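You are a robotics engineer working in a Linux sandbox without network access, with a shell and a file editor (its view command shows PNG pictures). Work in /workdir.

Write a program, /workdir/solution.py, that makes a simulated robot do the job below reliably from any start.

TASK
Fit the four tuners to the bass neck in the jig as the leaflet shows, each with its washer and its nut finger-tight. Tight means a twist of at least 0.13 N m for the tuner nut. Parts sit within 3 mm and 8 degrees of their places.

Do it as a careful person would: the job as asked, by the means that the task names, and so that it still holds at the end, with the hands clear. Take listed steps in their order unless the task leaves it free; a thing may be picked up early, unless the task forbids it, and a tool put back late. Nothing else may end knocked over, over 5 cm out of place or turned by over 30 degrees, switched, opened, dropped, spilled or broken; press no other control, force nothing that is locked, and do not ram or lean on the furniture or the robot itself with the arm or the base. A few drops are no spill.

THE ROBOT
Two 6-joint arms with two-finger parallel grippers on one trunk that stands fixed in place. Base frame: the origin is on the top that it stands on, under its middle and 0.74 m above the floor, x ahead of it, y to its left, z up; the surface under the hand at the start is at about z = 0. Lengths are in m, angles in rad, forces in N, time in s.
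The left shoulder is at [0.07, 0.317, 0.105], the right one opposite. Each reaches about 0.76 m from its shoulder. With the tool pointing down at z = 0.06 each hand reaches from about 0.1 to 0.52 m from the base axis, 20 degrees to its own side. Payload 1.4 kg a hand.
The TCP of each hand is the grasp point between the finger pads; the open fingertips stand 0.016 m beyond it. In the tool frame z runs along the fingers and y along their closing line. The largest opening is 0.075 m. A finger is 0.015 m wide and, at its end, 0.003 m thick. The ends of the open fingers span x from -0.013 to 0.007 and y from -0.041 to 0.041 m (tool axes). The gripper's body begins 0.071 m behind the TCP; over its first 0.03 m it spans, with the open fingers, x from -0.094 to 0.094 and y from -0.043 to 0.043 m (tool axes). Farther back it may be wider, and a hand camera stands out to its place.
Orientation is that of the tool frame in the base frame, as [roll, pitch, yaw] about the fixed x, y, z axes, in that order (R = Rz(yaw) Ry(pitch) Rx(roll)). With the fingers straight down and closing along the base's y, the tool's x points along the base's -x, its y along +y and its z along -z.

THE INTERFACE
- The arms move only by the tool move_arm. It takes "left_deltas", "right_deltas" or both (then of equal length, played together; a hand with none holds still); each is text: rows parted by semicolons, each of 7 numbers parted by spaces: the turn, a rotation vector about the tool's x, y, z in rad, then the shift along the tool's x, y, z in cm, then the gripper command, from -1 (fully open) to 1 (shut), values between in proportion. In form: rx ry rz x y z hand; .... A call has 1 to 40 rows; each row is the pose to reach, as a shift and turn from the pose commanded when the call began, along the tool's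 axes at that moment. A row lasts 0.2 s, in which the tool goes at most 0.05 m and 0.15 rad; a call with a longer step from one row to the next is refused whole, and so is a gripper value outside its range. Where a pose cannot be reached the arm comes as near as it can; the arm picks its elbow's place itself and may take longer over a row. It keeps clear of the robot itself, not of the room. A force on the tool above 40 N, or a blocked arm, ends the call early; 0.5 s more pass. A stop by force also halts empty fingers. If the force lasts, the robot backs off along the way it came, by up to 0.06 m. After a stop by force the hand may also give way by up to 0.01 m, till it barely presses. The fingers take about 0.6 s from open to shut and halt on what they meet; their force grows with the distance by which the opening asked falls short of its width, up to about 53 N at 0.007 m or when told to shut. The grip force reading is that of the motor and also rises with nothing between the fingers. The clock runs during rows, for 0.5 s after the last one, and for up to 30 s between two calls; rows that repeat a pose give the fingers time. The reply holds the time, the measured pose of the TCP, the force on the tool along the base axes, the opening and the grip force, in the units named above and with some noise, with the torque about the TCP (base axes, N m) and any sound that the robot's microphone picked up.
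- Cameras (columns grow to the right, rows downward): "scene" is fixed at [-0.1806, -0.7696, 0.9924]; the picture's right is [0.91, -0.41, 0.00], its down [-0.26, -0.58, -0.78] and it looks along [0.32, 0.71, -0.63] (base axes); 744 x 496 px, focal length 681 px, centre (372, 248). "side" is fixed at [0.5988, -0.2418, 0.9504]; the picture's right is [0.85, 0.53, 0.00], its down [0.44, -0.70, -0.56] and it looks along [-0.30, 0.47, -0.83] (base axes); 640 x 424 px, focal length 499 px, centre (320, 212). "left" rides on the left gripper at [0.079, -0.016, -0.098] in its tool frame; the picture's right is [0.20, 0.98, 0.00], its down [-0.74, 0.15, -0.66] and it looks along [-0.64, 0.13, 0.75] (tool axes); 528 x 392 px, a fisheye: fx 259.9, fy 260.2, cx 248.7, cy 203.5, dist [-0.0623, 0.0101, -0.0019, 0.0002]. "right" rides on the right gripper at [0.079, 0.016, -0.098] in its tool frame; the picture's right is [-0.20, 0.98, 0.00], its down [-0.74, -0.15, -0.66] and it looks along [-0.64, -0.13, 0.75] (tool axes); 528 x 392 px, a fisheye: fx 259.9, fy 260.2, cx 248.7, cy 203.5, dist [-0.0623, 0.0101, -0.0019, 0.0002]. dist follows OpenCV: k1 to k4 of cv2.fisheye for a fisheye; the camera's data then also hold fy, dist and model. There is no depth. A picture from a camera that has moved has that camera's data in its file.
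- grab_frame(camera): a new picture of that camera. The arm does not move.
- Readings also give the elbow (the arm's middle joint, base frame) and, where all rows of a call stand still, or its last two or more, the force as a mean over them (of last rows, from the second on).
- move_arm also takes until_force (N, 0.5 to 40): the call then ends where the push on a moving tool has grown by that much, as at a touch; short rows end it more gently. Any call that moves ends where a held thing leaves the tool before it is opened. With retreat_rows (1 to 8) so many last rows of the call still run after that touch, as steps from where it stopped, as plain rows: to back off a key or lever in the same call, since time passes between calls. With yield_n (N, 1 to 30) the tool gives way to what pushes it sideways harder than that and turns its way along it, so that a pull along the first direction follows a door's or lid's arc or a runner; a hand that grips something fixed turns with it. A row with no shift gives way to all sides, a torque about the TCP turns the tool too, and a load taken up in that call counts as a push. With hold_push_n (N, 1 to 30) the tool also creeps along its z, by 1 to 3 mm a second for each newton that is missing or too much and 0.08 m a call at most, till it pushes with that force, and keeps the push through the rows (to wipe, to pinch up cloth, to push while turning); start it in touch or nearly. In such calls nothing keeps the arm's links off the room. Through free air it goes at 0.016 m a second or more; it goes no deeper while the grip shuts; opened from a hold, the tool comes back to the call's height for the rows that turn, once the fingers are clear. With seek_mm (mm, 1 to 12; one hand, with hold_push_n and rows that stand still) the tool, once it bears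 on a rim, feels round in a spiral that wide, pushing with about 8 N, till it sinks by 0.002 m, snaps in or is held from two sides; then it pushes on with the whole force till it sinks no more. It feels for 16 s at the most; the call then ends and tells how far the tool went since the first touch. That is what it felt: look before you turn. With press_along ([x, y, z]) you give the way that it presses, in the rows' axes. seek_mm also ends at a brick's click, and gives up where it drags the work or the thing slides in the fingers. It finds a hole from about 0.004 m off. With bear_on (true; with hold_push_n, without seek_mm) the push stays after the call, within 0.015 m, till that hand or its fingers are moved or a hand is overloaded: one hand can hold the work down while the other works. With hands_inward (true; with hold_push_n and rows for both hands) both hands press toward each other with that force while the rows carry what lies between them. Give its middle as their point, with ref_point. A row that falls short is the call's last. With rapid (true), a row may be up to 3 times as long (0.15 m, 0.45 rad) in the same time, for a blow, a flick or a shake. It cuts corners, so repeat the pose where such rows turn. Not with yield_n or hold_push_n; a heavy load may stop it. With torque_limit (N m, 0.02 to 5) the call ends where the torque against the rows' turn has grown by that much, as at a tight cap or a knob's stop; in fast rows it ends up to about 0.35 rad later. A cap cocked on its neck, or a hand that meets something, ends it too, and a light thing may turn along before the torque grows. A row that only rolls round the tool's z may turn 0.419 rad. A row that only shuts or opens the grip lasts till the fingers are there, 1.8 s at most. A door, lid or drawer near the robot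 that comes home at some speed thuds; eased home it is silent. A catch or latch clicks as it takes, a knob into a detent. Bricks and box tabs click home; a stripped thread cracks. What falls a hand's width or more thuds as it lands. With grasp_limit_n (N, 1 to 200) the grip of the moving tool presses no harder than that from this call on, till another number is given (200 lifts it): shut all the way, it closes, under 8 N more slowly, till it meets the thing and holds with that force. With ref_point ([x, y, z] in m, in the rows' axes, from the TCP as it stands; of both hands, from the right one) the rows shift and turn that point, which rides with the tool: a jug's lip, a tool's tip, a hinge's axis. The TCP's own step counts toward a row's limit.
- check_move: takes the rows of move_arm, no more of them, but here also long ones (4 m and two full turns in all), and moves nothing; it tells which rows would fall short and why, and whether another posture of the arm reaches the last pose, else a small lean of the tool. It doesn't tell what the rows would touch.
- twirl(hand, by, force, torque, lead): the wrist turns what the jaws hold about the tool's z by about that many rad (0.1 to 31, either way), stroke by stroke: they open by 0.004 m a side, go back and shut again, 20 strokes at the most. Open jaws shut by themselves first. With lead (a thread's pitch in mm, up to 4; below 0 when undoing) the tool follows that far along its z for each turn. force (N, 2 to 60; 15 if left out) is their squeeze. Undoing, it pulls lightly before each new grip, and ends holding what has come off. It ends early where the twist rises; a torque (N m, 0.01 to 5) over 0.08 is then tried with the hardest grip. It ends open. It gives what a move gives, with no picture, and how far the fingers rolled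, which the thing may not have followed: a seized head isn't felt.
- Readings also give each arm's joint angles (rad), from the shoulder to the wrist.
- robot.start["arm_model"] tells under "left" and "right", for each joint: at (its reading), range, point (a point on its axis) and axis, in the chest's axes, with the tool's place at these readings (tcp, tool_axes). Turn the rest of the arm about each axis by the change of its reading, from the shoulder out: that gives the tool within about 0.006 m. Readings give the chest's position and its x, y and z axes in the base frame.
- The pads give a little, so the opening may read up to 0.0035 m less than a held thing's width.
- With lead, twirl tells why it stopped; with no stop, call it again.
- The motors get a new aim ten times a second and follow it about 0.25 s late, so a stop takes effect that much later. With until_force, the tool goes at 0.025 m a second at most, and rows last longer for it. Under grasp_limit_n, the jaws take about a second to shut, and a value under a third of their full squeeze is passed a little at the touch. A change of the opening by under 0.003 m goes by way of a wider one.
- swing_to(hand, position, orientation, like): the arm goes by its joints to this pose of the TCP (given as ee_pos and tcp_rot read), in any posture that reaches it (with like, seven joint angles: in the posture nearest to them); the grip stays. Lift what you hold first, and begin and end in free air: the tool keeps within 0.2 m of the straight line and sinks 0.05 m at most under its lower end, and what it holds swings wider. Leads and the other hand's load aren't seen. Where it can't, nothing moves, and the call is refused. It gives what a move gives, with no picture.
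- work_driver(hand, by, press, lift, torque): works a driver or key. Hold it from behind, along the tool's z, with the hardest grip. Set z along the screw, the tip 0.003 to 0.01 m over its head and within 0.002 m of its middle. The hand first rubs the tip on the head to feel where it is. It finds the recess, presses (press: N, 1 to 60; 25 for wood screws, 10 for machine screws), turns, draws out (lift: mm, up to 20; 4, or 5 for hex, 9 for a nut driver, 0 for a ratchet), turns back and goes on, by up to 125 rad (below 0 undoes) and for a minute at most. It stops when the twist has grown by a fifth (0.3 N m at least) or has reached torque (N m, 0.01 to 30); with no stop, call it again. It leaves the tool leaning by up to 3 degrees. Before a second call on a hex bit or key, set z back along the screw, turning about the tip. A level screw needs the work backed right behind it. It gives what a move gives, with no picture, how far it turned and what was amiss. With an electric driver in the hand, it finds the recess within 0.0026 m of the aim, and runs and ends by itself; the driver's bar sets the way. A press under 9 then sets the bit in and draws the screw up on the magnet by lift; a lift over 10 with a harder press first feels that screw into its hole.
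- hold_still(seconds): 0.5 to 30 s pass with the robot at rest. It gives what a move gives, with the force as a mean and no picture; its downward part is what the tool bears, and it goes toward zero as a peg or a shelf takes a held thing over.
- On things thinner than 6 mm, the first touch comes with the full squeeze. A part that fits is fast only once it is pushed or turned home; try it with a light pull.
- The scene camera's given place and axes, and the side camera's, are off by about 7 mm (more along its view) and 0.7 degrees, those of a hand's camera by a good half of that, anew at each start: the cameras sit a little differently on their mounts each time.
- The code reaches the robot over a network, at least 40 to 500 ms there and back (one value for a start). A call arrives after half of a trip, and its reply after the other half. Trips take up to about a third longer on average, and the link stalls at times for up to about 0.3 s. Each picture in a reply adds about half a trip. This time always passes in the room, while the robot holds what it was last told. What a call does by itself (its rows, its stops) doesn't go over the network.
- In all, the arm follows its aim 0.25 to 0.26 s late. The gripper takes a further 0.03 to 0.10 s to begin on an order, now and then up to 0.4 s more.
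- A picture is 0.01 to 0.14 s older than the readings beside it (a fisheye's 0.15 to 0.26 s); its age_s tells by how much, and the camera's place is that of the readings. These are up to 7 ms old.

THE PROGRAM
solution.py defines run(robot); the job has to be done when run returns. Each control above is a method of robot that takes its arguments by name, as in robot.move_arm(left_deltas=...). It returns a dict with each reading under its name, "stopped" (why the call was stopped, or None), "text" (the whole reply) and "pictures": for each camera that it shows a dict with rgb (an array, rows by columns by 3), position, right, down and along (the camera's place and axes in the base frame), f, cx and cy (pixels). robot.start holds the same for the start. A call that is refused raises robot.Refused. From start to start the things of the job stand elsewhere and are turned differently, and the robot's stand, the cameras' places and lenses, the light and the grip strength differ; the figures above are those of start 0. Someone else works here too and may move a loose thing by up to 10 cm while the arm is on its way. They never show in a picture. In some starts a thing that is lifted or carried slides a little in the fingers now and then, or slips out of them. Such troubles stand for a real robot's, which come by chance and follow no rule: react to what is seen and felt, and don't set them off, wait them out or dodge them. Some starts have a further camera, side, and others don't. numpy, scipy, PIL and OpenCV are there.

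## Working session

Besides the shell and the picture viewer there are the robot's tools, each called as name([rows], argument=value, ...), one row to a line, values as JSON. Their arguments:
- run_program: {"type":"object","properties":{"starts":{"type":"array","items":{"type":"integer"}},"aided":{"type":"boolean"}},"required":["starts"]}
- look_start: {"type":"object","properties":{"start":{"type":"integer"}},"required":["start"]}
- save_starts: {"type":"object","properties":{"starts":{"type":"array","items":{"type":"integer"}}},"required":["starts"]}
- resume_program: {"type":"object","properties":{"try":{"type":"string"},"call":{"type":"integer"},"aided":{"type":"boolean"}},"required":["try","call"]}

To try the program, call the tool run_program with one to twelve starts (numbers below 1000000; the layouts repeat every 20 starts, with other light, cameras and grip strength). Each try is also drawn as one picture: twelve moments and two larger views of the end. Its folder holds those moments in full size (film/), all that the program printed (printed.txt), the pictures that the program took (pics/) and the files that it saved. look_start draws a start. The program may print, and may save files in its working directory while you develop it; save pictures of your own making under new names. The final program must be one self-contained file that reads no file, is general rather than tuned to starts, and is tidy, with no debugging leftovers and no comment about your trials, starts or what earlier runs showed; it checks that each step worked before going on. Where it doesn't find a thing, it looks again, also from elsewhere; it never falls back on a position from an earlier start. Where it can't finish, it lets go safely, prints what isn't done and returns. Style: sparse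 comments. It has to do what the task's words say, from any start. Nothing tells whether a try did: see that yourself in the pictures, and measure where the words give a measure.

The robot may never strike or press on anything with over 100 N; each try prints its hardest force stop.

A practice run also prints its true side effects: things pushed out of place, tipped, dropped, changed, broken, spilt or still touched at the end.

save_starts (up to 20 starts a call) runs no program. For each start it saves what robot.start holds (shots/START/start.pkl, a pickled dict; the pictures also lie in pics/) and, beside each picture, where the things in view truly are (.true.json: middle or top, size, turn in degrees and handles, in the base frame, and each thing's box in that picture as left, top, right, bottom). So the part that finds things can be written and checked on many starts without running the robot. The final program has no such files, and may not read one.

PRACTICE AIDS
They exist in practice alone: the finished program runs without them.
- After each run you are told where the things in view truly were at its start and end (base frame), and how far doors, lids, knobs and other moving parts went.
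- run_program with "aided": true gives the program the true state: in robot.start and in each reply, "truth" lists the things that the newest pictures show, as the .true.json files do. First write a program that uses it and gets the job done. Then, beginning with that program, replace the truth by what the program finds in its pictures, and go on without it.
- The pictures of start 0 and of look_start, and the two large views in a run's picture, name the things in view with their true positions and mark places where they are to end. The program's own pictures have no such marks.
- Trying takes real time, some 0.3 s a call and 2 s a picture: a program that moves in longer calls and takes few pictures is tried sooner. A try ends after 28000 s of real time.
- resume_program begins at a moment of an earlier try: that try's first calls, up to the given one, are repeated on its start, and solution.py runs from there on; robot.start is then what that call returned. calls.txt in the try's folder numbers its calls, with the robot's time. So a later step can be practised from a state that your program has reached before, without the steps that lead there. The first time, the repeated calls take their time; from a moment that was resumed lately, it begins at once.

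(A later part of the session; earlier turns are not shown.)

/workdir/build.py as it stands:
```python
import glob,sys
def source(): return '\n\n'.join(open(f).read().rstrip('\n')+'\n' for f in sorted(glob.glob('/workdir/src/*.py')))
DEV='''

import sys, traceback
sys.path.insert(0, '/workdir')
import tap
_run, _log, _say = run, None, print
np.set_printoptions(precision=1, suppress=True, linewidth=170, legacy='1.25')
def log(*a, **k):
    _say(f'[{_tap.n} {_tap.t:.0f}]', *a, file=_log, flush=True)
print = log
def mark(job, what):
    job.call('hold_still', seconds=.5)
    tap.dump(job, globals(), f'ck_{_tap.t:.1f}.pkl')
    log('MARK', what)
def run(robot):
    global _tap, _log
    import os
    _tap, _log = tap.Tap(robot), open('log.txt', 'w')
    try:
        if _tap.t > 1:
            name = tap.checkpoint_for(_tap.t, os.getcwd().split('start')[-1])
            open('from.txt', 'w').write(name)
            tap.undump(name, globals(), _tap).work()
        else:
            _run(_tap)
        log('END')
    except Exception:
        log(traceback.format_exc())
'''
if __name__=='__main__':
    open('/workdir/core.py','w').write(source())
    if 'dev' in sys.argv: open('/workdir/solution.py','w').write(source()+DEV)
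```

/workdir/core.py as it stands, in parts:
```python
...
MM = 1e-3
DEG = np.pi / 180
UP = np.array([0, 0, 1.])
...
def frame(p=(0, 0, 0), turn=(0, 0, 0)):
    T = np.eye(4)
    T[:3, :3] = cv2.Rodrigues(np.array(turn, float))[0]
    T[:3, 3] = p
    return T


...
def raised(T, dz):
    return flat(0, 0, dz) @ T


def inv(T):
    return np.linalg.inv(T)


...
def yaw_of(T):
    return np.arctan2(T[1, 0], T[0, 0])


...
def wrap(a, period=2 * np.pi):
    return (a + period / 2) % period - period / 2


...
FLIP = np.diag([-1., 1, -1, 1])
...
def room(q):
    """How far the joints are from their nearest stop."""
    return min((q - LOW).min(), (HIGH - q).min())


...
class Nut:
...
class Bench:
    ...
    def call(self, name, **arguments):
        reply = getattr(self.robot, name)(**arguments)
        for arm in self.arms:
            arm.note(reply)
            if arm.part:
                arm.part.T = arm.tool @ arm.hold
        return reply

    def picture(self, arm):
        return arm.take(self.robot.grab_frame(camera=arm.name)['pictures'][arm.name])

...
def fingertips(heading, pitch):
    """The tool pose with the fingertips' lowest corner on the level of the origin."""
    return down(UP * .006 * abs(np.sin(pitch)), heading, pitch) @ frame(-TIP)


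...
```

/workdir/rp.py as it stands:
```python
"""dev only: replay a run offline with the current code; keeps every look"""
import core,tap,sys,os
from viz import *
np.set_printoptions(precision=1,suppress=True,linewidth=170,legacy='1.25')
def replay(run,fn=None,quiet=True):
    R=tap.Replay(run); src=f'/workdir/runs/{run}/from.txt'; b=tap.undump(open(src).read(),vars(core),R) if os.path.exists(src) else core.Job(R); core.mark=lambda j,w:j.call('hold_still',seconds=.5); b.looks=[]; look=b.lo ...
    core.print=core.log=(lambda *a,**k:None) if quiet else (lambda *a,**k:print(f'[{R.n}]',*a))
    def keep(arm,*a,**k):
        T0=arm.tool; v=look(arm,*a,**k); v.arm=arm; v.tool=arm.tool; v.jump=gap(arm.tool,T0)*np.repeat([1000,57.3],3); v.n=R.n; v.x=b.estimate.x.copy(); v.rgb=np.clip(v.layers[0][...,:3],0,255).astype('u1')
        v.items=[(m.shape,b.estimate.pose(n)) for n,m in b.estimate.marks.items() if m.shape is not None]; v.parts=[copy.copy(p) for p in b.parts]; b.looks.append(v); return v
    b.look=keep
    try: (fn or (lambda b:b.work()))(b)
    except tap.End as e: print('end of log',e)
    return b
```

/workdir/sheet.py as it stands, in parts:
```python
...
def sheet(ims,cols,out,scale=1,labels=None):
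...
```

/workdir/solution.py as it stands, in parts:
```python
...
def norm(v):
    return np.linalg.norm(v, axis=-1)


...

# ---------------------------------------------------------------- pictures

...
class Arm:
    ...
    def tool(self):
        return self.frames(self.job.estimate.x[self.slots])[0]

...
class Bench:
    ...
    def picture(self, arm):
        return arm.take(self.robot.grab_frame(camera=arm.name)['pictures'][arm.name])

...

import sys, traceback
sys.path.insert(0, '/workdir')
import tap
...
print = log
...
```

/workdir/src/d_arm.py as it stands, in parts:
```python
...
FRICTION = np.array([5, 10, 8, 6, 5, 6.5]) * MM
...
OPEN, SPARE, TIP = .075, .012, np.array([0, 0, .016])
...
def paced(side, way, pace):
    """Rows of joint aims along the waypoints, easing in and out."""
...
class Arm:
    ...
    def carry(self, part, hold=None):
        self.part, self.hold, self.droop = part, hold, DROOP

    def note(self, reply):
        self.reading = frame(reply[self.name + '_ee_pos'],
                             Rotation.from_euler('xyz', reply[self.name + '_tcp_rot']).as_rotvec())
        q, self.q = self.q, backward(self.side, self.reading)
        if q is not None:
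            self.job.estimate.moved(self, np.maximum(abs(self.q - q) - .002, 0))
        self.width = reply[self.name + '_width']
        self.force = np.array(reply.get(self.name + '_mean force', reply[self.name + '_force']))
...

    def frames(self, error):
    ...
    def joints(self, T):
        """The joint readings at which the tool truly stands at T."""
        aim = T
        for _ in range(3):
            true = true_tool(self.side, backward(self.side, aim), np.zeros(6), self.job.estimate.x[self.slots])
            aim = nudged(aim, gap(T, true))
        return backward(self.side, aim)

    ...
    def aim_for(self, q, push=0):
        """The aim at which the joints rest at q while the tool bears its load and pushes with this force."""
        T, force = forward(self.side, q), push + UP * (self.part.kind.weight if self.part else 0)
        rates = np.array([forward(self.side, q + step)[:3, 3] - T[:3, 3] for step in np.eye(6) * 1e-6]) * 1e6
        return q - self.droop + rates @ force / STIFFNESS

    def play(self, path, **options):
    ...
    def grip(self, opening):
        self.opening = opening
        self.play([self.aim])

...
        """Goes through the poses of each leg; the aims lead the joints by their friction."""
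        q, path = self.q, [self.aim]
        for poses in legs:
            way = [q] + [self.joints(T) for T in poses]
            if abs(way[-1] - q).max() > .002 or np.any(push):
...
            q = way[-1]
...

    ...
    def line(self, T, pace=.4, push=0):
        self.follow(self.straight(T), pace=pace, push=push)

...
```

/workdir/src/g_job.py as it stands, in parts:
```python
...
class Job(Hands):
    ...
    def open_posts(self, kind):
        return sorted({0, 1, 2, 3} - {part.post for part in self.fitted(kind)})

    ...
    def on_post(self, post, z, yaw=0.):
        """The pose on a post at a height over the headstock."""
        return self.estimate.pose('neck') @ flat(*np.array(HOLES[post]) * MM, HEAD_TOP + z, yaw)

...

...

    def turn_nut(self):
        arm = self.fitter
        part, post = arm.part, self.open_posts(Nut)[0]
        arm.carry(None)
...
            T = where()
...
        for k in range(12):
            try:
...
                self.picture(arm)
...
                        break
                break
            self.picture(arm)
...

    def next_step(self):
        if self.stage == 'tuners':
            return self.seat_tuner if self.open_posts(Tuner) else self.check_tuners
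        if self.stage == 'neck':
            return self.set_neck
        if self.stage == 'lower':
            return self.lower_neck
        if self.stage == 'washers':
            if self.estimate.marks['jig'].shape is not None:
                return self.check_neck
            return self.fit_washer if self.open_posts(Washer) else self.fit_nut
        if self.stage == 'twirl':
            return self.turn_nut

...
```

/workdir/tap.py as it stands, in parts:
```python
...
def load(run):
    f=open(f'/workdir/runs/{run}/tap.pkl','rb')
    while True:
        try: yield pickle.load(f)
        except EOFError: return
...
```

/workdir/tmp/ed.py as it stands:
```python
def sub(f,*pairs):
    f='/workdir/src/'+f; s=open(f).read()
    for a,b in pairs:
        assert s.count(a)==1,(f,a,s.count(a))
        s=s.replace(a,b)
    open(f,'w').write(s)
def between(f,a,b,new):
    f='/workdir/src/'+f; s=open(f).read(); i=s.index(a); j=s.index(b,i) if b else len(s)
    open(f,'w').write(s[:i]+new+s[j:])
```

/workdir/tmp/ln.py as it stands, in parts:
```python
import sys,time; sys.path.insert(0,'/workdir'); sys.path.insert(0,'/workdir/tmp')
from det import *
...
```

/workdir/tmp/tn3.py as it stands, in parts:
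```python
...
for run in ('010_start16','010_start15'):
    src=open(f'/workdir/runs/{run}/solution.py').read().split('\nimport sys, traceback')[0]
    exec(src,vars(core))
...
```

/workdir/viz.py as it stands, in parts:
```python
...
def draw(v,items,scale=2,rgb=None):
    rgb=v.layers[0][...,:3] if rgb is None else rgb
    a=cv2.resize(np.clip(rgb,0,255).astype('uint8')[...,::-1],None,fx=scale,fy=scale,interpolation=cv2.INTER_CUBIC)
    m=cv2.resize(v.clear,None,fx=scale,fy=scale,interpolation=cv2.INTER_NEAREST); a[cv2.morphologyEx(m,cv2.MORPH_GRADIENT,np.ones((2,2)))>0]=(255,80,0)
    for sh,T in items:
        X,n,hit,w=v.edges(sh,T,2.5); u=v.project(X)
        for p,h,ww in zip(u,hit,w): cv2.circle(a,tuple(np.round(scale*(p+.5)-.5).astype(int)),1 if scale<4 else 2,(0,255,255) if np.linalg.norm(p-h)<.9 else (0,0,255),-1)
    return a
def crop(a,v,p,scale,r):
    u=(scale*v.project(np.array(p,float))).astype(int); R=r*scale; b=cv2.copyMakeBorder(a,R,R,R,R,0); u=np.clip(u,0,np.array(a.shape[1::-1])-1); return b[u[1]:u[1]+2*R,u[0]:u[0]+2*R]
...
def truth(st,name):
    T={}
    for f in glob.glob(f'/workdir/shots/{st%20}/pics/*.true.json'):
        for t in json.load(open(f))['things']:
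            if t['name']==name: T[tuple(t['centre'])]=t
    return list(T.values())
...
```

```bash
cd /workdir && cat > tmp/e1.py <<'E'
import sys; sys.path.insert(0,'/workdir/tmp')
from ed import *
sub('d_arm.py',
("""    def follow(self, *legs, pace=1., push=0):""","""    def follow(self, *legs, pace=1., push=0, **options):"""),
("""                lead = FRICTION * np.tanh((way[-1] - way[-2]) / .004)
                path += paced(self.side, path[-1:] + [self.aim_for(q, push) + lead for q in way[1:]], pace)
            q = way[-1]
        self.play(path[1:] + path[-1:])""",
"""                aims = [self.aim_for(b, push) + FRICTION * np.tanh((b - a) / .004) for a, b in zip(way, way[1:])]
                path += paced(self.side, path[-1:] + aims, pace)
            q = way[-1]
        self.play(path[1:] + path[-1:], **options)"""),
("""        self.force = np.array(reply.get(self.name + '_mean force', reply[self.name + '_force']))
""","""        self.force = np.array(reply.get(self.name + '_mean force', reply[self.name + '_force']))
        self.twist = reply[self.name + '_torque'][2]
"""))
between('g_job.py','    def turn_nut(self):','    def next_step(self):','''    def astride(self, post, z, heading):
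        return self.on_post(post, z) @ fingertips(heading, 0)

    def turn_nut(self):
        arm = self.fitter
        part, post = arm.part, self.open_posts(Nut)[0]
        arm.carry(None)
        def where():
            return inv(self.on_post(post, 0)) @ arm.tool @ frame(TIP) @ FLIP
        def say(what):
            T = where()
            log(what, T[:3, 3] / MM, round(yaw_of(T) / DEG, 1), 'f', arm.force, 'tw', arm.twist, 'lag', round((arm.aim - arm.q)[5] / MM), 'w', round(arm.width / MM, 1))
        heading = yaw_of(where())
        span = heading + np.arange(-180, 181, 5) * DEG
        span = span[[room(arm.joints(self.astride(post, .005, h))) > .1 for h in span]]
        log(span[[0, -1]] / DEG)
        z = where()[2, 3]
        say('start')
        for k in range(12):
            try:
                for goal in np.linspace(heading, span[0], 3)[1:]:
                    arm.follow([self.astride(post, z, h) for h in np.linspace(heading, goal, 12)[1:]], pace=.6, push=-2 * UP, torque_limit=.15)
                    heading = goal
                    z = where()[2, 3]
                    say(' turned')
            except Stopped:
                say(' stop')
                heading = yaw_of(where())
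                self.call('hold_still', seconds=.5)
                say(' still')
                self.picture(arm)
                for step in range(1, 12):
                    arm.follow([self.astride(post, z, heading - step * 2 * DEG)], pace=.3)
                    say(' more')
                    if abs(arm.twist) > .4:
                        break
                break
            self.picture(arm)
            arm.grip(Nut.width + .014)
            turned = yaw_of(where())
            heading = span[0] + wrap(turned - span[0])
            back = heading + (span[-1] - heading) // (60 * DEG) * 60 * DEG
            z = .0045
            arm.follow([self.astride(post, z, h) for h in np.linspace(heading, back, 24)[1:]])
            heading = back
            say(' back')
            arm.grip(0)
            say(' shut')
        arm.grip(Nut.width + .014)
        arm.line(raised(arm.tool, .04), .5)
        self.picture(arm)
        self.stage = 'end'

''')
E
python tmp/e1.py && python build.py dev
```

```text
(no output)
```

resume_program(try="014_start16", call=340)

```text
start 16: the program ran to its end; ended at 759 s after 0 calls; force stops 0; side effects: bass nut2 is still touched; picture: runs/015_start16/film.png
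truly, at the start (base frame, m): bass neck middle [0.473, -0.016, 0.016], turned -89.0 degrees; bass tuner middle [0.376, 0.358, 0.027], turned -88.0 degrees; tuner washer middle [0.338, 0.075, 0.016], turned 90.0 degrees; bass tuner middle [0.352, 0.273, 0.027], turned -88.0 degrees; tuner washer middle [0.338, 0.035, 0.016], turned 90.0 degrees; bass tuner middle [0.305, 0.148, 0.027], turned -156.0 degrees; tuner washer middle [0.338, -0.005, 0.016], turned 90.0 degrees; bass tuner middle [0.535, 0.319, 0.027], turned 25.0 degrees; tuner washer middle [0.338, -0.045, 0.016], turned 90.0 degrees; tuner nut middle [0.296, -0.034, 0.004], turned 172.0 degrees; tuner nut middle [0.272, 0.387, 0.004], turned 148.0 degrees; tuner nut middle [0.344, -0.093, 0.004], turned -166.0 degrees; tuner nut middle [0.216, -0.015, 0.004], turned 96.0 degrees; scrap tray middle [0.392, -0.395, 0.016], turned -90.0 degrees; blown tube middle [0.247, -0.405, 0.052], turned -90.0 degrees; tube rest middle [0.247, -0.405, 0.01], turned -90.0 degrees
truly, at the end (base frame, m): bass neck middle [0.257, 0.015, 0.04], turned -90.0 degrees; bass tuner middle [0.301, -0.138, 0.039], turned -90.0 degrees; tuner washer middle [0.233, -0.155, 0.039], turned 23.0 degrees; bass tuner middle [0.213, -0.206, 0.039], turned 90.0 degrees; tuner washer middle [0.281, -0.133, 0.039], turned 8.0 degrees; bass tuner middle [0.213, -0.149, 0.039], turned 90.0 degrees; tuner washer middle [0.234, -0.212, 0.039], turned 132.0 degrees; bass tuner middle [0.302, -0.196, 0.039], turned -90.0 degrees; tuner washer middle [0.282, -0.191, 0.039], turned 49.0 degrees; tuner nut middle [0.296, -0.034, 0.004], turned 172.0 degrees; tuner nut middle [0.272, 0.387, 0.004], turned 148.0 degrees; tuner nut middle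 [0.282, -0.191, 0.049], turned 179.0 degrees; tuner nut middle [0.216, -0.015, 0.004], turned 96.0 degrees; blown tube middle [0.247, -0.405, 0.052], turned -90.0 degrees; tube rest middle [0.247, -0.405, 0.01], turned -90.0 degrees; peg board middle [0.356, 0.015, 0.01], turned -90.0 degrees
```

```bash
cd /workdir; cat runs/015_start16/log.txt | cut -c1-300 | tail -20
```

```text
[0 759] [-95.7 144.3]
[0 759] Traceback (most recent call last):
  File "solution.py", line 1566, in run
    tap.undump(name, globals(), _tap).work()
    ~~~~~~~~~~~~~~~~~~~~~~~~~~~~~~~~~~~~~~^^
  File "solution.py", line 1538, in work
    step()
    ~~~~^^
  File "solution.py", line 1481, in turn_nut
    say('start')
    ~~~^^^^^^^^^
  File "solution.py", line 1475, in say
    log(what, T[:3, 3] / MM, round(yaw_of(T) / DEG, 1), 'f', arm.force, 'tw', arm.twist, 'lag', round((arm.aim - arm.q)[5] / MM), 'w', round(arm.width / MM, 1))
                                                                              ^^^^^^^^^
AttributeError: 'Arm' object has no attribute 'twist'
```

```bash
cd /workdir && python - <<'E'
import sys; sys.path.insert(0,'tmp')
from ed import *
sub('g_job.py',("""        arm.carry(None)
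        def where():""","""        arm.carry(None)
        arm.twist = 0
        def where():"""))
E
python build.py dev
```

```text
(no output)
```

resume_program(try="014_start16", call=340)

```text
start 16: the program ran to its end; ended at 1020 s after 84 calls; force stops 0; side effects: none; picture: runs/016_start16/film.png
truly, at the start (base frame, m): bass neck middle [0.473, -0.016, 0.016], turned -89.0 degrees; bass tuner middle [0.376, 0.358, 0.027], turned -88.0 degrees; tuner washer middle [0.338, 0.075, 0.016], turned 90.0 degrees; bass tuner middle [0.352, 0.273, 0.027], turned -88.0 degrees; tuner washer middle [0.338, 0.035, 0.016], turned 90.0 degrees; bass tuner middle [0.305, 0.148, 0.027], turned -156.0 degrees; tuner washer middle [0.338, -0.005, 0.016], turned 90.0 degrees; bass tuner middle [0.535, 0.319, 0.027], turned 25.0 degrees; tuner washer middle [0.338, -0.045, 0.016], turned 90.0 degrees; tuner nut middle [0.296, -0.034, 0.004], turned 172.0 degrees; tuner nut middle [0.272, 0.387, 0.004], turned 148.0 degrees; tuner nut middle [0.344, -0.093, 0.004], turned -166.0 degrees; tuner nut middle [0.216, -0.015, 0.004], turned 96.0 degrees; scrap tray middle [0.392, -0.395, 0.016], turned -90.0 degrees; blown tube middle [0.247, -0.405, 0.052], turned -90.0 degrees; tube rest middle [0.247, -0.405, 0.01], turned -90.0 degrees
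truly, at the end (base frame, m): bass neck middle [0.258, 0.015, 0.04], turned -90.0 degrees; bass tuner middle [0.301, -0.138, 0.039], turned -90.0 degrees; tuner washer middle [0.234, -0.155, 0.039], turned 23.0 degrees; bass tuner middle [0.213, -0.206, 0.039], turned 90.0 degrees; tuner washer middle [0.282, -0.133, 0.039], turned 8.0 degrees; bass tuner middle [0.213, -0.149, 0.039], turned 90.0 degrees; tuner washer middle [0.234, -0.212, 0.039], turned 131.0 degrees; bass tuner middle [0.301, -0.197, 0.039], turned -92.0 degrees; tuner washer middle [0.281, -0.191, 0.039], turned 47.0 degrees; tuner nut middle [0.296, -0.034, 0.004], turned 172.0 degrees; tuner nut middle [0.272, 0.387, 0.004], turned 148.0 degrees; tuner nut middle [0.281, -0.19, 0.043], turned 153.0 degrees; tuner nut middle [0.216, -0.015, 0.004], turned 96.0 degrees; blown tube middle [0.247, -0.405, 0.052], turned -90.0 degrees; tube rest middle [0.247, -0.405, 0.01], turned -90.0 degrees; peg board middle [0.356, 0.015, 0.01], turned -90.0 degrees
```

```bash
cd /workdir; cat runs/016_start16/log.txt | cut -c1-200 | tail -70
```

```text
[17 817]  back [1.2 1.4 5.3] 143.9 f [2.5 1.  0.5] tw 0.01 lag -16 w 33.2
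[18 818]  shut [0.1 0.5 5.5] 144.1 f [1.3 1.6 0.1] tw -0.05 lag -11 w 18.3
[19 826]  turned [-1.7  1.1  5.4] 24.6 f [-1.6  0.6  2.1] tw 0.07 lag 7 w 18.3
[20 833]  turned [-1.1  2.1  4.9] -95.6 f [1.6 1.  0.8] tw 0.02 lag 12 w 18.3
[23 842]  back [0.5 0.8 5.3] 143.8 f [1.7 0.3 0.9] tw -0.02 lag -10 w 33.4
[24 843]  shut [0.7 0.1 5.3] 143.9 f [ 1.2  1.2 -0. ] tw -0.05 lag -7 w 18.0
[25 851]  turned [-2.   0.9  5.3] 24.7 f [-0.9  0.4  2.8] tw 0.06 lag 11 w 18.0
[26 858]  turned [-1.2  2.3  5. ] -95.4 f [1.4 0.8 1.2] tw 0.05 lag 12 w 18.0
[29 867]  back [1.4 1.2 5.3] 144.0 f [ 1.2  1.6 -0.1] tw -0.01 lag -9 w 33.2
[30 868]  shut [0.1 0.4 5.5] 144.0 f [0.8 1.5 1.1] tw -0.01 lag -9 w 18.2
[31 876]  turned [-1.8  0.6  5.5] 24.7 f [-0.2  1.1  2.7] tw 0.04 lag 13 w 18.2
[32 882]  turned [-1.3  2.   5.1] -95.1 f [ 1.7 -0.6  1.3] tw 0.03 lag 16 w 18.2
[35 890]  back [ 1.  -0.2  5.4] 84.3 f [1.8 0.  0. ] tw -0.03 lag -10 w 33.2
[36 891]  shut [-0.7 -0.1  5.3] 84.6 f [ 0.4 -0.3 -0.1] tw -0.03 lag -7 w 18.1
[37 897]  turned [-2.1  1.   5.2] -5.2 f [-0.4  1.7  1.3] tw 0.05 lag 8 w 18.1
[38 902]  turned [-1.3  2.4  4.8] -95.3 f [2.5 0.  0.8] tw 0.03 lag 14 w 18.1
[41 910]  back [-0.4 -0.1  4.9] 84.1 f [2.1 0.9 0. ] tw -0.02 lag -9 w 33.1
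[42 911]  shut [-1.  -0.1  4.8] 84.0 f [1.7 1.3 0.8] tw -0.02 lag -11 w 18.4
[43 917]  turned [-1.9  1.5  4.8] -5.2 f [1.  2.5 1.1] tw 0.07 lag 11 w 18.4
[44 923]  turned [-0.9  2.   4.5] -95.1 f [1.1 1.1 1.9] tw 0.06 lag 19 w 18.4
[47 930]  back [0.2 1.1 5.6] 84.0 f [2.5 0.5 0.2] tw 0.01 lag -13 w 33.4
[48 932]  shut [-0.4  1.1  5.7] 84.3 f [1.2 0.8 0.5] tw -0.06 lag -8 w 18.2
[49 937]  turned [-1.   0.9  5.3] -5.5 f [2.  1.8 3. ] tw 0.03 lag 4 w 18.2
[50 943]  turned [-1.1  1.   5. ] -95.5 f [2.7 0.7 2.2] tw 0.06 lag 13 w 18.2
[53 950]  back [-0.  -0.3  4.6] 84.1 f [2.9 0.9 0.3] tw -0.05 lag -7 w 33.0
[54 952]  shut [-1.2 -0.1  4.6] 84.1 f [ 1.5 -0.2  0.6] tw 0.01 lag -8 w 18.0
[55 958]  turned [-2.1  1.7  4.4] -5.3 f [2.1 1.9 2.2] tw 0.07 lag 8 w 18.0
[56 963]  turned [-1.   2.9  4.3] -95.4 f [1.7 0.7 1.7] tw 0.05 lag 6 w 17.9
[59 971]  back [0.3 0.  5.5] 83.9 f [ 1.5  0.6 -0.2] tw -0.03 lag -11 w 32.9
[60 972]  shut [-0.5 -0.1  4.8] 84.3 f [1.8 0.9 0.8] tw -0.05 lag -3 w 18.0
[61 978]  turned [-2.   1.6  4.8] -5.3 f [1.2 1.7 2.2] tw 0.05 lag 8 w 18.0
[62 983]  turned [-1.3  2.9  4.5] -95.3 f [2.5 0.2 2.5] tw 0.04 lag 9 w 17.9
[65 991]  back [ 0.6 -0.8  4.8] 84.1 f [1.7 1.  0.8] tw -0.03 lag -10 w 33.3
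[66 992]  shut [-1.  -0.6  4.4] 84.5 f [1.8 1.1 0.8] tw -0.03 lag -3 w 18.0
[67 998] time_s: 998.4
left_ee_pos: [0.3566, 0.2846, 0.2009]
left_tcp_rot: [-3.129, 0.182, 3.133]
left_force: [0.3, -0.6, 0.5]
left_torque: [0.01, -0.01, -0.05]
left_width: 0.0367
left_grip_force: 0.1
left_joint angles: [0.044, 0.14, 0.0, 1.353, 1.466, 1.566, 0.033]
left_elbow: [0.1188, 0.2947, 0.3629]
right_ee_pos: [0.2816, -0.1973, 0.0601]
right_tcp_rot: [-3.138, -0.077, -2.765]
right_force: [-0.2, -0.3, 0.7]
right_torque: [-0.06, -0.1, -0.04]
right_width: 0.018
right_grip_force: 53.0
right_joint angles: [0.424, 0.168, 0.0, 1.92, 1.131, 1.571, 0.047]
right_elbow: [0.1177, -0.2745, 0.3655]
right joints allow a turn about the tool's z of: [2.094, -2.094]
chest position: [0.0001, -0.0001, 0.105]
chest axes: [[1.0, 0.0, 0.0], [0.0, 1.0, 0.0], [0.0, 0.0, 1.0]]
stopped in row 17 (right hand): the torque grew by the amount asked; the commanded pose is now the measured one
[67 998]  stop [-2.7  0.6  4.4] 20.9 f [-0.2 -0.3  0.7] tw -0.04 lag 0 w 18.0
[68 1000]  still [-2.7  0.7  4.4] 20.9 f [-0.7 -0.  -0.1] tw -0.02 lag 0 w 18.0
[70 1001]  more [-2.5  0.6  4.4] 20.4 f [-1.7  0.3  1. ] tw 0.12 lag 25 w 18.0
[71 1003]  more [-2.5  0.6  4.4] 19.0 f [-0.7  0.  -0.3] tw 0.21 lag 35 w 18.0
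[72 1004]  more [-2.5  0.8  4.4] 17.2 f [-0.9  0.6 -0.7] tw 0.17 lag 37 w 18.0
[73 1006]  more [-2.5  0.8  4.4] 15.2 f [0.1 1.3 0.1] tw 0.17 lag 37 w 18.0
[74 1007]  more [-2.4  0.9  4.3] 13.0 f [ 0.9  0.8 -0.1] tw 0.18 lag 35 w 18.0
[75 1008]  more [-2.5  0.9  4.3] 11.2 f [ 1.2  0.8 -0.5] tw 0.15 lag 37 w 18.0
[76 1010]  more [-2.5  1.   4.2] 9.7 f [-0.4  2.2  0.1] tw 0.2 lag 44 w 18.0
[77 1011]  more [-2.5  1.   4.4] 7.6 f [-0.7 -0.3  0. ] tw 0.25 lag 41 w 18.0
[78 1013]  more [-2.4  1.1  4.2] 5.7 f [ 1.1 -0.2  0. ] tw 0.26 lag 44 w 18.0
[79 1014]  more [-2.5  1.1  4.2] 4.2 f [-0.7  1.3  1. ] tw 0.29 lag 51 w 18.0
[80 1016]  more [-2.6  1.3  4.3] 2.1 f [-0.9  0.2  1.5] tw 0.28 lag 49 w 18.2
[84 1020] MARK turn_nut
[84 1020] END
```

```bash
cd /workdir
for r in 013_start15 013_start16 013_start2 014_start16; do echo $r; grep -E "^\[[0-9 ]+\] +(home|put|grip|hold|in )|fetch|shift" runs/$r/log.txt | cut -c1-110 | head -42; done
```

```text
013_start15
[26 42] shift tuner left [339.9 125.6  -0. ] 0 to [170.  60.   0.]
[30 54]  grip tuner 12.7 [ 0.4 -0.1  1.4] [-1.3  1.1  1.6]
[33 61]  put [ 0.9 -1.   1.1] [-0.3  0.3  1.7]
[35 64] fetch tuner right 0.43 [170.6  59.6   0. ] 0
[40 78]  grip tuner 12.6 [0.2 0.8 2.2] [0.3 0.6 2. ]
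[43 86]  hold 0.68 [-1.3  0.5 -2.  -0.1  1.1 -0.4] 12.6
[45 92]  in 1 [-1.   1.   0.1  0.2  0.1 -0.4] [1.5 0.3 3.4]
[46 94]  in 1 [-1.1 -0.5  0.2 -0.5 -0.1 -0.3] [-3.2  0.4 -0.4]
[47 96]  in 1 [-0.6 -2.   0.3 -0.6  0.3  0.1] [ 1.1  0.6 -0.2]
[48 99]  home 1 [-0.4 -1.9  0.7 -0.6 -0.   0.1] [ 1.3 -0.5  2. ]
[51 103] shift tuner left [322.4 189.8  -0. ] 0 to [170.  60.   0.]
[56 114]  grip tuner 12.7 [ 0.9 -1.2  0.9] [-0.8 -0.   1. ]
[59 121]  put [ 1.2 -1.1  0.9] [-0.4  0.6  0.7]
[61 124] fetch tuner right 0.47 [169.9  60.    0. ] 0
[66 138]  grip tuner 12.6 [-1.4  0.4  2.2] [-0.1  0.3  2. ]
[69 146]  hold 0.72 [ 0.4  0.5 -3.3 -0.3  0.3 -0.5] 12.6
[72 155]  in 1 [-1.   1.2  1.5  0.3  0.4 -0.2] [-0.5  0.2  3.3]
[73 157]  in 1 [ 0.1 -0.3  2.4 -0.7 -0.3 -0.4] [-3.6  0.   1.7]
[74 159]  in 1 [ 2.1 -1.6  3.2 -0.6  0.  -0.3] [0.7 0.7 3.5]
[75 162]  home 3 [ 2.2 -1.7  3.4 -0.4 -0.3  0.1] [-1.  -0.3  1.5]
[78 166] shift tuner left [327.6 271.   -0. ] 0 to [170.  60.   0.]
[83 177]  grip tuner 12.7 [0.6 1.1 1.1] [0.  0.2 1.1]
[86 185]  put [ 0.4 -0.7  0.5] [-0.7 -0.6  0.1]
[88 188] fetch tuner right 0.6 [170.1  60.    0. ] 0
[93 201]  grip tuner 12.7 [0.6 0.2 1.8] [0.7 0.8 2.5]
[96 207]  hold 0.77 [-0.1  0.4 -0.8  0.9 -0.8  0.6] 12.7
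[99 216]  in 1 [-0.8  0.4 -0.4  0.  -0.1  0.1] [-0.1  0.7  4.1]
[100 218]  in 1 [-1.6  2.  -0.2 -0.1 -0.   0.4] [ 0.8 -0.4  0.1]
[101 220]  in 1 [-0.6 -0.8  0.3 -0.3  0.1  0. ] [-1.5 -2.   2.7]
[102 223]  home 2 [-0.2 -0.5  0.5 -0.1 -0.1 -0.2] [-0.4 -0.1  1.7]
[105 227] shift tuner left [321.7 329.5   0. ] 0 to [170.  60.   0.]
[110 239]  grip tuner 12.6 [0.9 0.3 0.7] [-0.3 -0.1  2.4]
[113 247]  put [ 0.  -1.   0.3] [0.4 0.1 0.8]
[115 250] fetch tuner right 0.64 [170.6  60.6   0. ] 0
[120 264]  grip tuner 12.6 [0.3 0.1 1.7] [0.5 0.7 3.1]
[123 270]  hold 0.75 [-0.5  0.7 -0.6  0.5  0.   0.2] 12.5
[126 279]  in 1 [-0.6  0.3  0.3  0.  -0.1 -0. ] [0.8 0.7 2.6]
[127 281]  in 1 [ 0.1  1.9 -0.2 -0.1 -0.3  0.3] [ 2.7  0.1 -0.4]
[128 284]  in 1 [ 0.7 -0.2  0.4 -0.1  0.2 -0.1] [ 0.1 -0.9  2.2]
[129 286]  home 0 [ 1.1  0.1  0.6 -0.  -0.2 -0.1] [1.2 0.4 2.5]
[137 298] fetch tuner right 0.5 [ 231.5 -172.6   14.1] 9
[141 306]  grip tuner 12.7 [-0.5 -0.4  0. ] [1.2 0.2 2.6]
013_start16
[26 43] shift tuner left [289.1 150.   -0. ] 0 to [170.  50.   0.]
[30 53]  grip tuner 12.4 [-0.4 -0.1 -0. ] [-0.2  0.6  1. ]
[33 60]  put [ 0.9 -1.1  1.6] [ 0.1  0.1 -0.4]
[37 70] fetch tuner right 0.5 [169.3  49.4   0. ] 0
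[43 87]  grip tuner 12.5 [0.7 1.3 2.2] [0.4 0.8 0.9]
[46 93]  hold 0.68 [-0.2 -0.7  0.  -0.4  1.4 -0. ] 12.5
[49 102]  in 1 [-0.4  0.1 -0.1 -0.1  0.3 -0.1] [ 1.  -0.1  4. ]
[50 104]  in 1 [-1.4  0.5 -0.5 -0.5 -0.2 -0.4] [-3.4  1.2 -0.5]
[51 107]  in 1 [ 0.2 -1.5  0.  -0.4  0.  -0.2] [1.4 1.5 1.6]
[52 109]  home 3 [ 0.  -1.   0.3 -0.4 -0.3 -0.2] [1.1 0.9 1. ]
[55 113] shift tuner left [314.4 260.6   0. ] 0 to [160.  60.   0.]
[60 125]  grip tuner 12.7 [0.9 0.6 1.9] [0.4 0.2 2.3]
[63 133]  put [ 1.  -1.3 15.6] [ 0.9 -2.6 15.1]
[68 147] fetch tuner right 0.61 [160.2  60.3   0. ] 0
[74 165]  grip tuner 12.7 [0.1 0.7 1. ] [ 0.1 -0.8 -0.1]
[77 173]  hold 0.89 [ 0.3 -0.  -1.2  0.  -0.2  1.8] 12.7
[79 179]  in 1 [-2.  -0.1  0.7 -0.1  0.4 -0.1] [ 0.1 -0.3  3.6]
[80 180]  in 1 [-1.   0.   0.6 -0.2 -0.1 -0.3] [-1.7  0.7 -0.6]
[81 183]  in 1 [-0.3 -1.4  1.1 -0.2  0.3 -0.2] [0.8 0.6 1.8]
[82 186]  home 1 [-0.3 -1.1  1.5 -0.3  0.  -0.2] [0.1 0.8 1.5]
[85 190] shift tuner left [336. 347.  -0.] 0 to [160.  60.   0.]
[90 200]  grip tuner 12.5 [0.3 0.6 1.3] [ 0.3 -0.2  2.3]
[93 209]  put [ 0.2 -0.3  0.8] [ 1.3 -2.2  2.8]
[95 211] fetch tuner right 1.17 [159.4  60.3   0. ] 0
[100 224]  grip tuner 12.6 [ 0.2 -0.1  1.2] [-0.6 -1.5  0.7]
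[103 230]  hold 0.59 [-1.1 -0.8 -1.  -1.   0.1  0.2] 12.6
[105 236]  in 1 [-0.5  1.  -0.8  0.1 -0.   0.1] [ 0.3 -0.7  2. ]
[106 237]  in 1 [-0.5  0.8  0.4 -0.1 -0.2  0.4] [ 0.8 -2.5 -1.1]
[107 240]  in 1 [ 0.8 -0.7  0.  -0.4 -0.2  0.5] [-0.8 -2.8  0.1]
[108 243]  home 2 [ 1.7 -0.8 -0.1 -0.3 -0.4 -0.2] [ 0.2  0.1 -0.6]
[111 247] shift tuner left [520.3 288.    0. ] 10 to [170.  50.   0.]
[117 262]  grip tuner 12.9 [ 0.5 -0.4 -0.2] [0.8 0.1 0.6]
[120 271]  put [1.6 0.8 1.7] [-0.2  0.7  0.2]
[123 278] fetch tuner right 0.73 [170.5  50.8   0. ] 0
[129 296]  grip tuner 12.4 [0.3 0.3 1.4] [-0.2 -0.3  0.2]
[132 302]  hold 0.95 [-0.2 -0.3 -1.  -0.4  0.5 -0.1] 12.4
[136 315]  in 1 [-1.3 -0.2  0.  -0.   0.2  0.1] [-1.1  1.3  3.4]
[137 316]  in 1 [-0.3  2.2  0.2  0.3 -0.1  0.5] [ 0.3 -1.2  1.1]
[138 319]  in 1 [ 0.  -0.3  0.1  0.1  0.   0.4] [0.  0.  2.7]
[139 322]  home 0 [ 0.6 -0.3  0.7  0.1 -0.2  0. ] [-1.3  0.2  0.6]
[155 350]  grip 44.5 [-2.4  1.2 -1.4] [-2.4  1.4  0.2]
013_start2
[26 50] shift tuner left [380.3 204.3  -0. ] 0 to [190. 110.   0.]
    arm = self.fetch(part, [self.pocket(post) for post in posts], 10, .03)
  File "solution.py", line 1237, in fetch
    self.shift(part, self.fitter)
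  File "solution.py", line 1209, in shift
014_start16
[7 455] shift washer right [332.8 -64.7  15. ] 0 to [ 400. -140.    0.]
[12 469]  grip washer 23.6 [-0.6 -0.1 -0.4] [-0.8 -0.6 -0.1]
[15 476]  put [-0.2  0.6  1.5] [-0.2  0.7  1.1]
[18 482] fetch washer right 0.76 [ 400.4 -139.6    0. ] 0
[23 491]  grip washer 22.8 [ 0.1 -0.5  1.5] [-1.9 -0.8  0.1]
[26 496]  hold 0.67 [ 1.  -0.2  0.   0.1 -1.5 -0. ] 22.3
[34 513] shift washer right [331.6 -24.4  15. ] 0 to [ 400. -140.    0.]
[39 526]  grip washer 23.0 [-1.5 -0.5  0. ] [-2.1 -1.7  0.2]
[42 533]  put [0.4 2.  2.5] [0.2 0.6 0.3]
[46 543] fetch washer right 0.76 [ 399.5 -140.6    0. ] 0
[51 552]  grip washer 21.9 [0.9 0.9 1.3] [ 0.   0.1 -0.2]
[54 557]  hold 0.83 [ 2.  -0.1  0.3  0.3 -0.2  0. ] 21.9
[62 574] shift washer left [330.1  15.9  15. ] 0 to [170.  20.   0.]
[68 591]  grip washer 23.7 [-0.7  0.2 -0.7] [-0.1  0.1  0.1]
[71 598]  put [0.5 0.7 2.1] [-0.3 -0.1  1.6]
[74 604] fetch washer right 0.77 [170.1  20.6   0. ] 0
[81 625]  grip washer 21.9 [ 0.3 -0.3  1.6] [1.  1.8 1.4]
[84 630]  hold 0.0 [ 1.   0.5  0.   0.5 -1.5 -0. ] 21.9
[94 655] shift washer left [328.6  56.4  15. ] 0 to [170.  50.   0.]
[100 670]  grip washer 23.7 [-0.4  0.9  0. ] [-0.8  0.6  0.1]
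[103 677]  put [-0.   0.6  0.2] [-0.3  0.3  1.3]
[105 680] fetch washer right 0.76 [170.3  49.8   0. ] 0
[112 700]  grip washer 22.0 [0.4 0.2 1.5] [ 0.4 -0.2  0.2]
[115 705]  hold 0.75 [ 0.2  0.2 -0.1  0.5 -1.3 -0. ] 22.0
[124 726] fetch nut right 0.06 [ 340.8 -113.4    0. ] 0
[129 736]  grip nut 17.9 [ 0.1 -0.2  0.6] [-1.1 -0.9  0. ]
[132 741]  hold 0.0 [ 1.  -0.   0.2 -0.4  0.  -0.3] 17.9
```

```bash
cd /workdir && cat > tmp/ih.py <<'E'
import sys; sys.path.insert(0,'/workdir')
from rp import *
run='014_start16'
src=open(f'/workdir/runs/{run}/solution.py').read().split('\nimport sys, traceback')[0]
exec(src,vars(core))
b=replay(run)
ims=[]
for v in b.looks:
    if v.n in (26,54,84,115,132,123,61,93,126):
        held=min([p for p in v.parts if p.kind is not core.Tuner],key=lambda p:np.linalg.norm(p.T[:3,3]-v.tool[:3,3]))
        ims.append(crop(draw(v,[(held.kind.shape,held.T)],4),v,held.T[:3,3],4,48)); print(v.n,held.kind.name)
import tap
for i,(n,kw,r) in enumerate(tap.load('016_start16')):
    if n=='grab_frame': last=r
a=cv2.resize(last['pictures']['right']['rgb'][...,::-1],None,fx=2,fy=2,interpolation=cv2.INTER_CUBIC); ims.append(a[300:684,330:714])
sheet(ims,4,'v/a.png')
import json,glob
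for t in truth(16,'peg board')+truth(16,'bass neck'): print(t)
E
python tmp/ih.py
```

```text
26 washer
54 washer
61 washer
84 washer
93 washer
115 washer
123 washer
126 nut
132 nut
{'name': 'bass neck', 'centre': [0.473, -0.016, 0.016], 'size': [0.528, 0.088, 0.031], 'yaw': -89.0, 'tilt': 0, 'foot_top_z': [0.0, 0.031], 'box': [-26, 127, 181, 238]}
```

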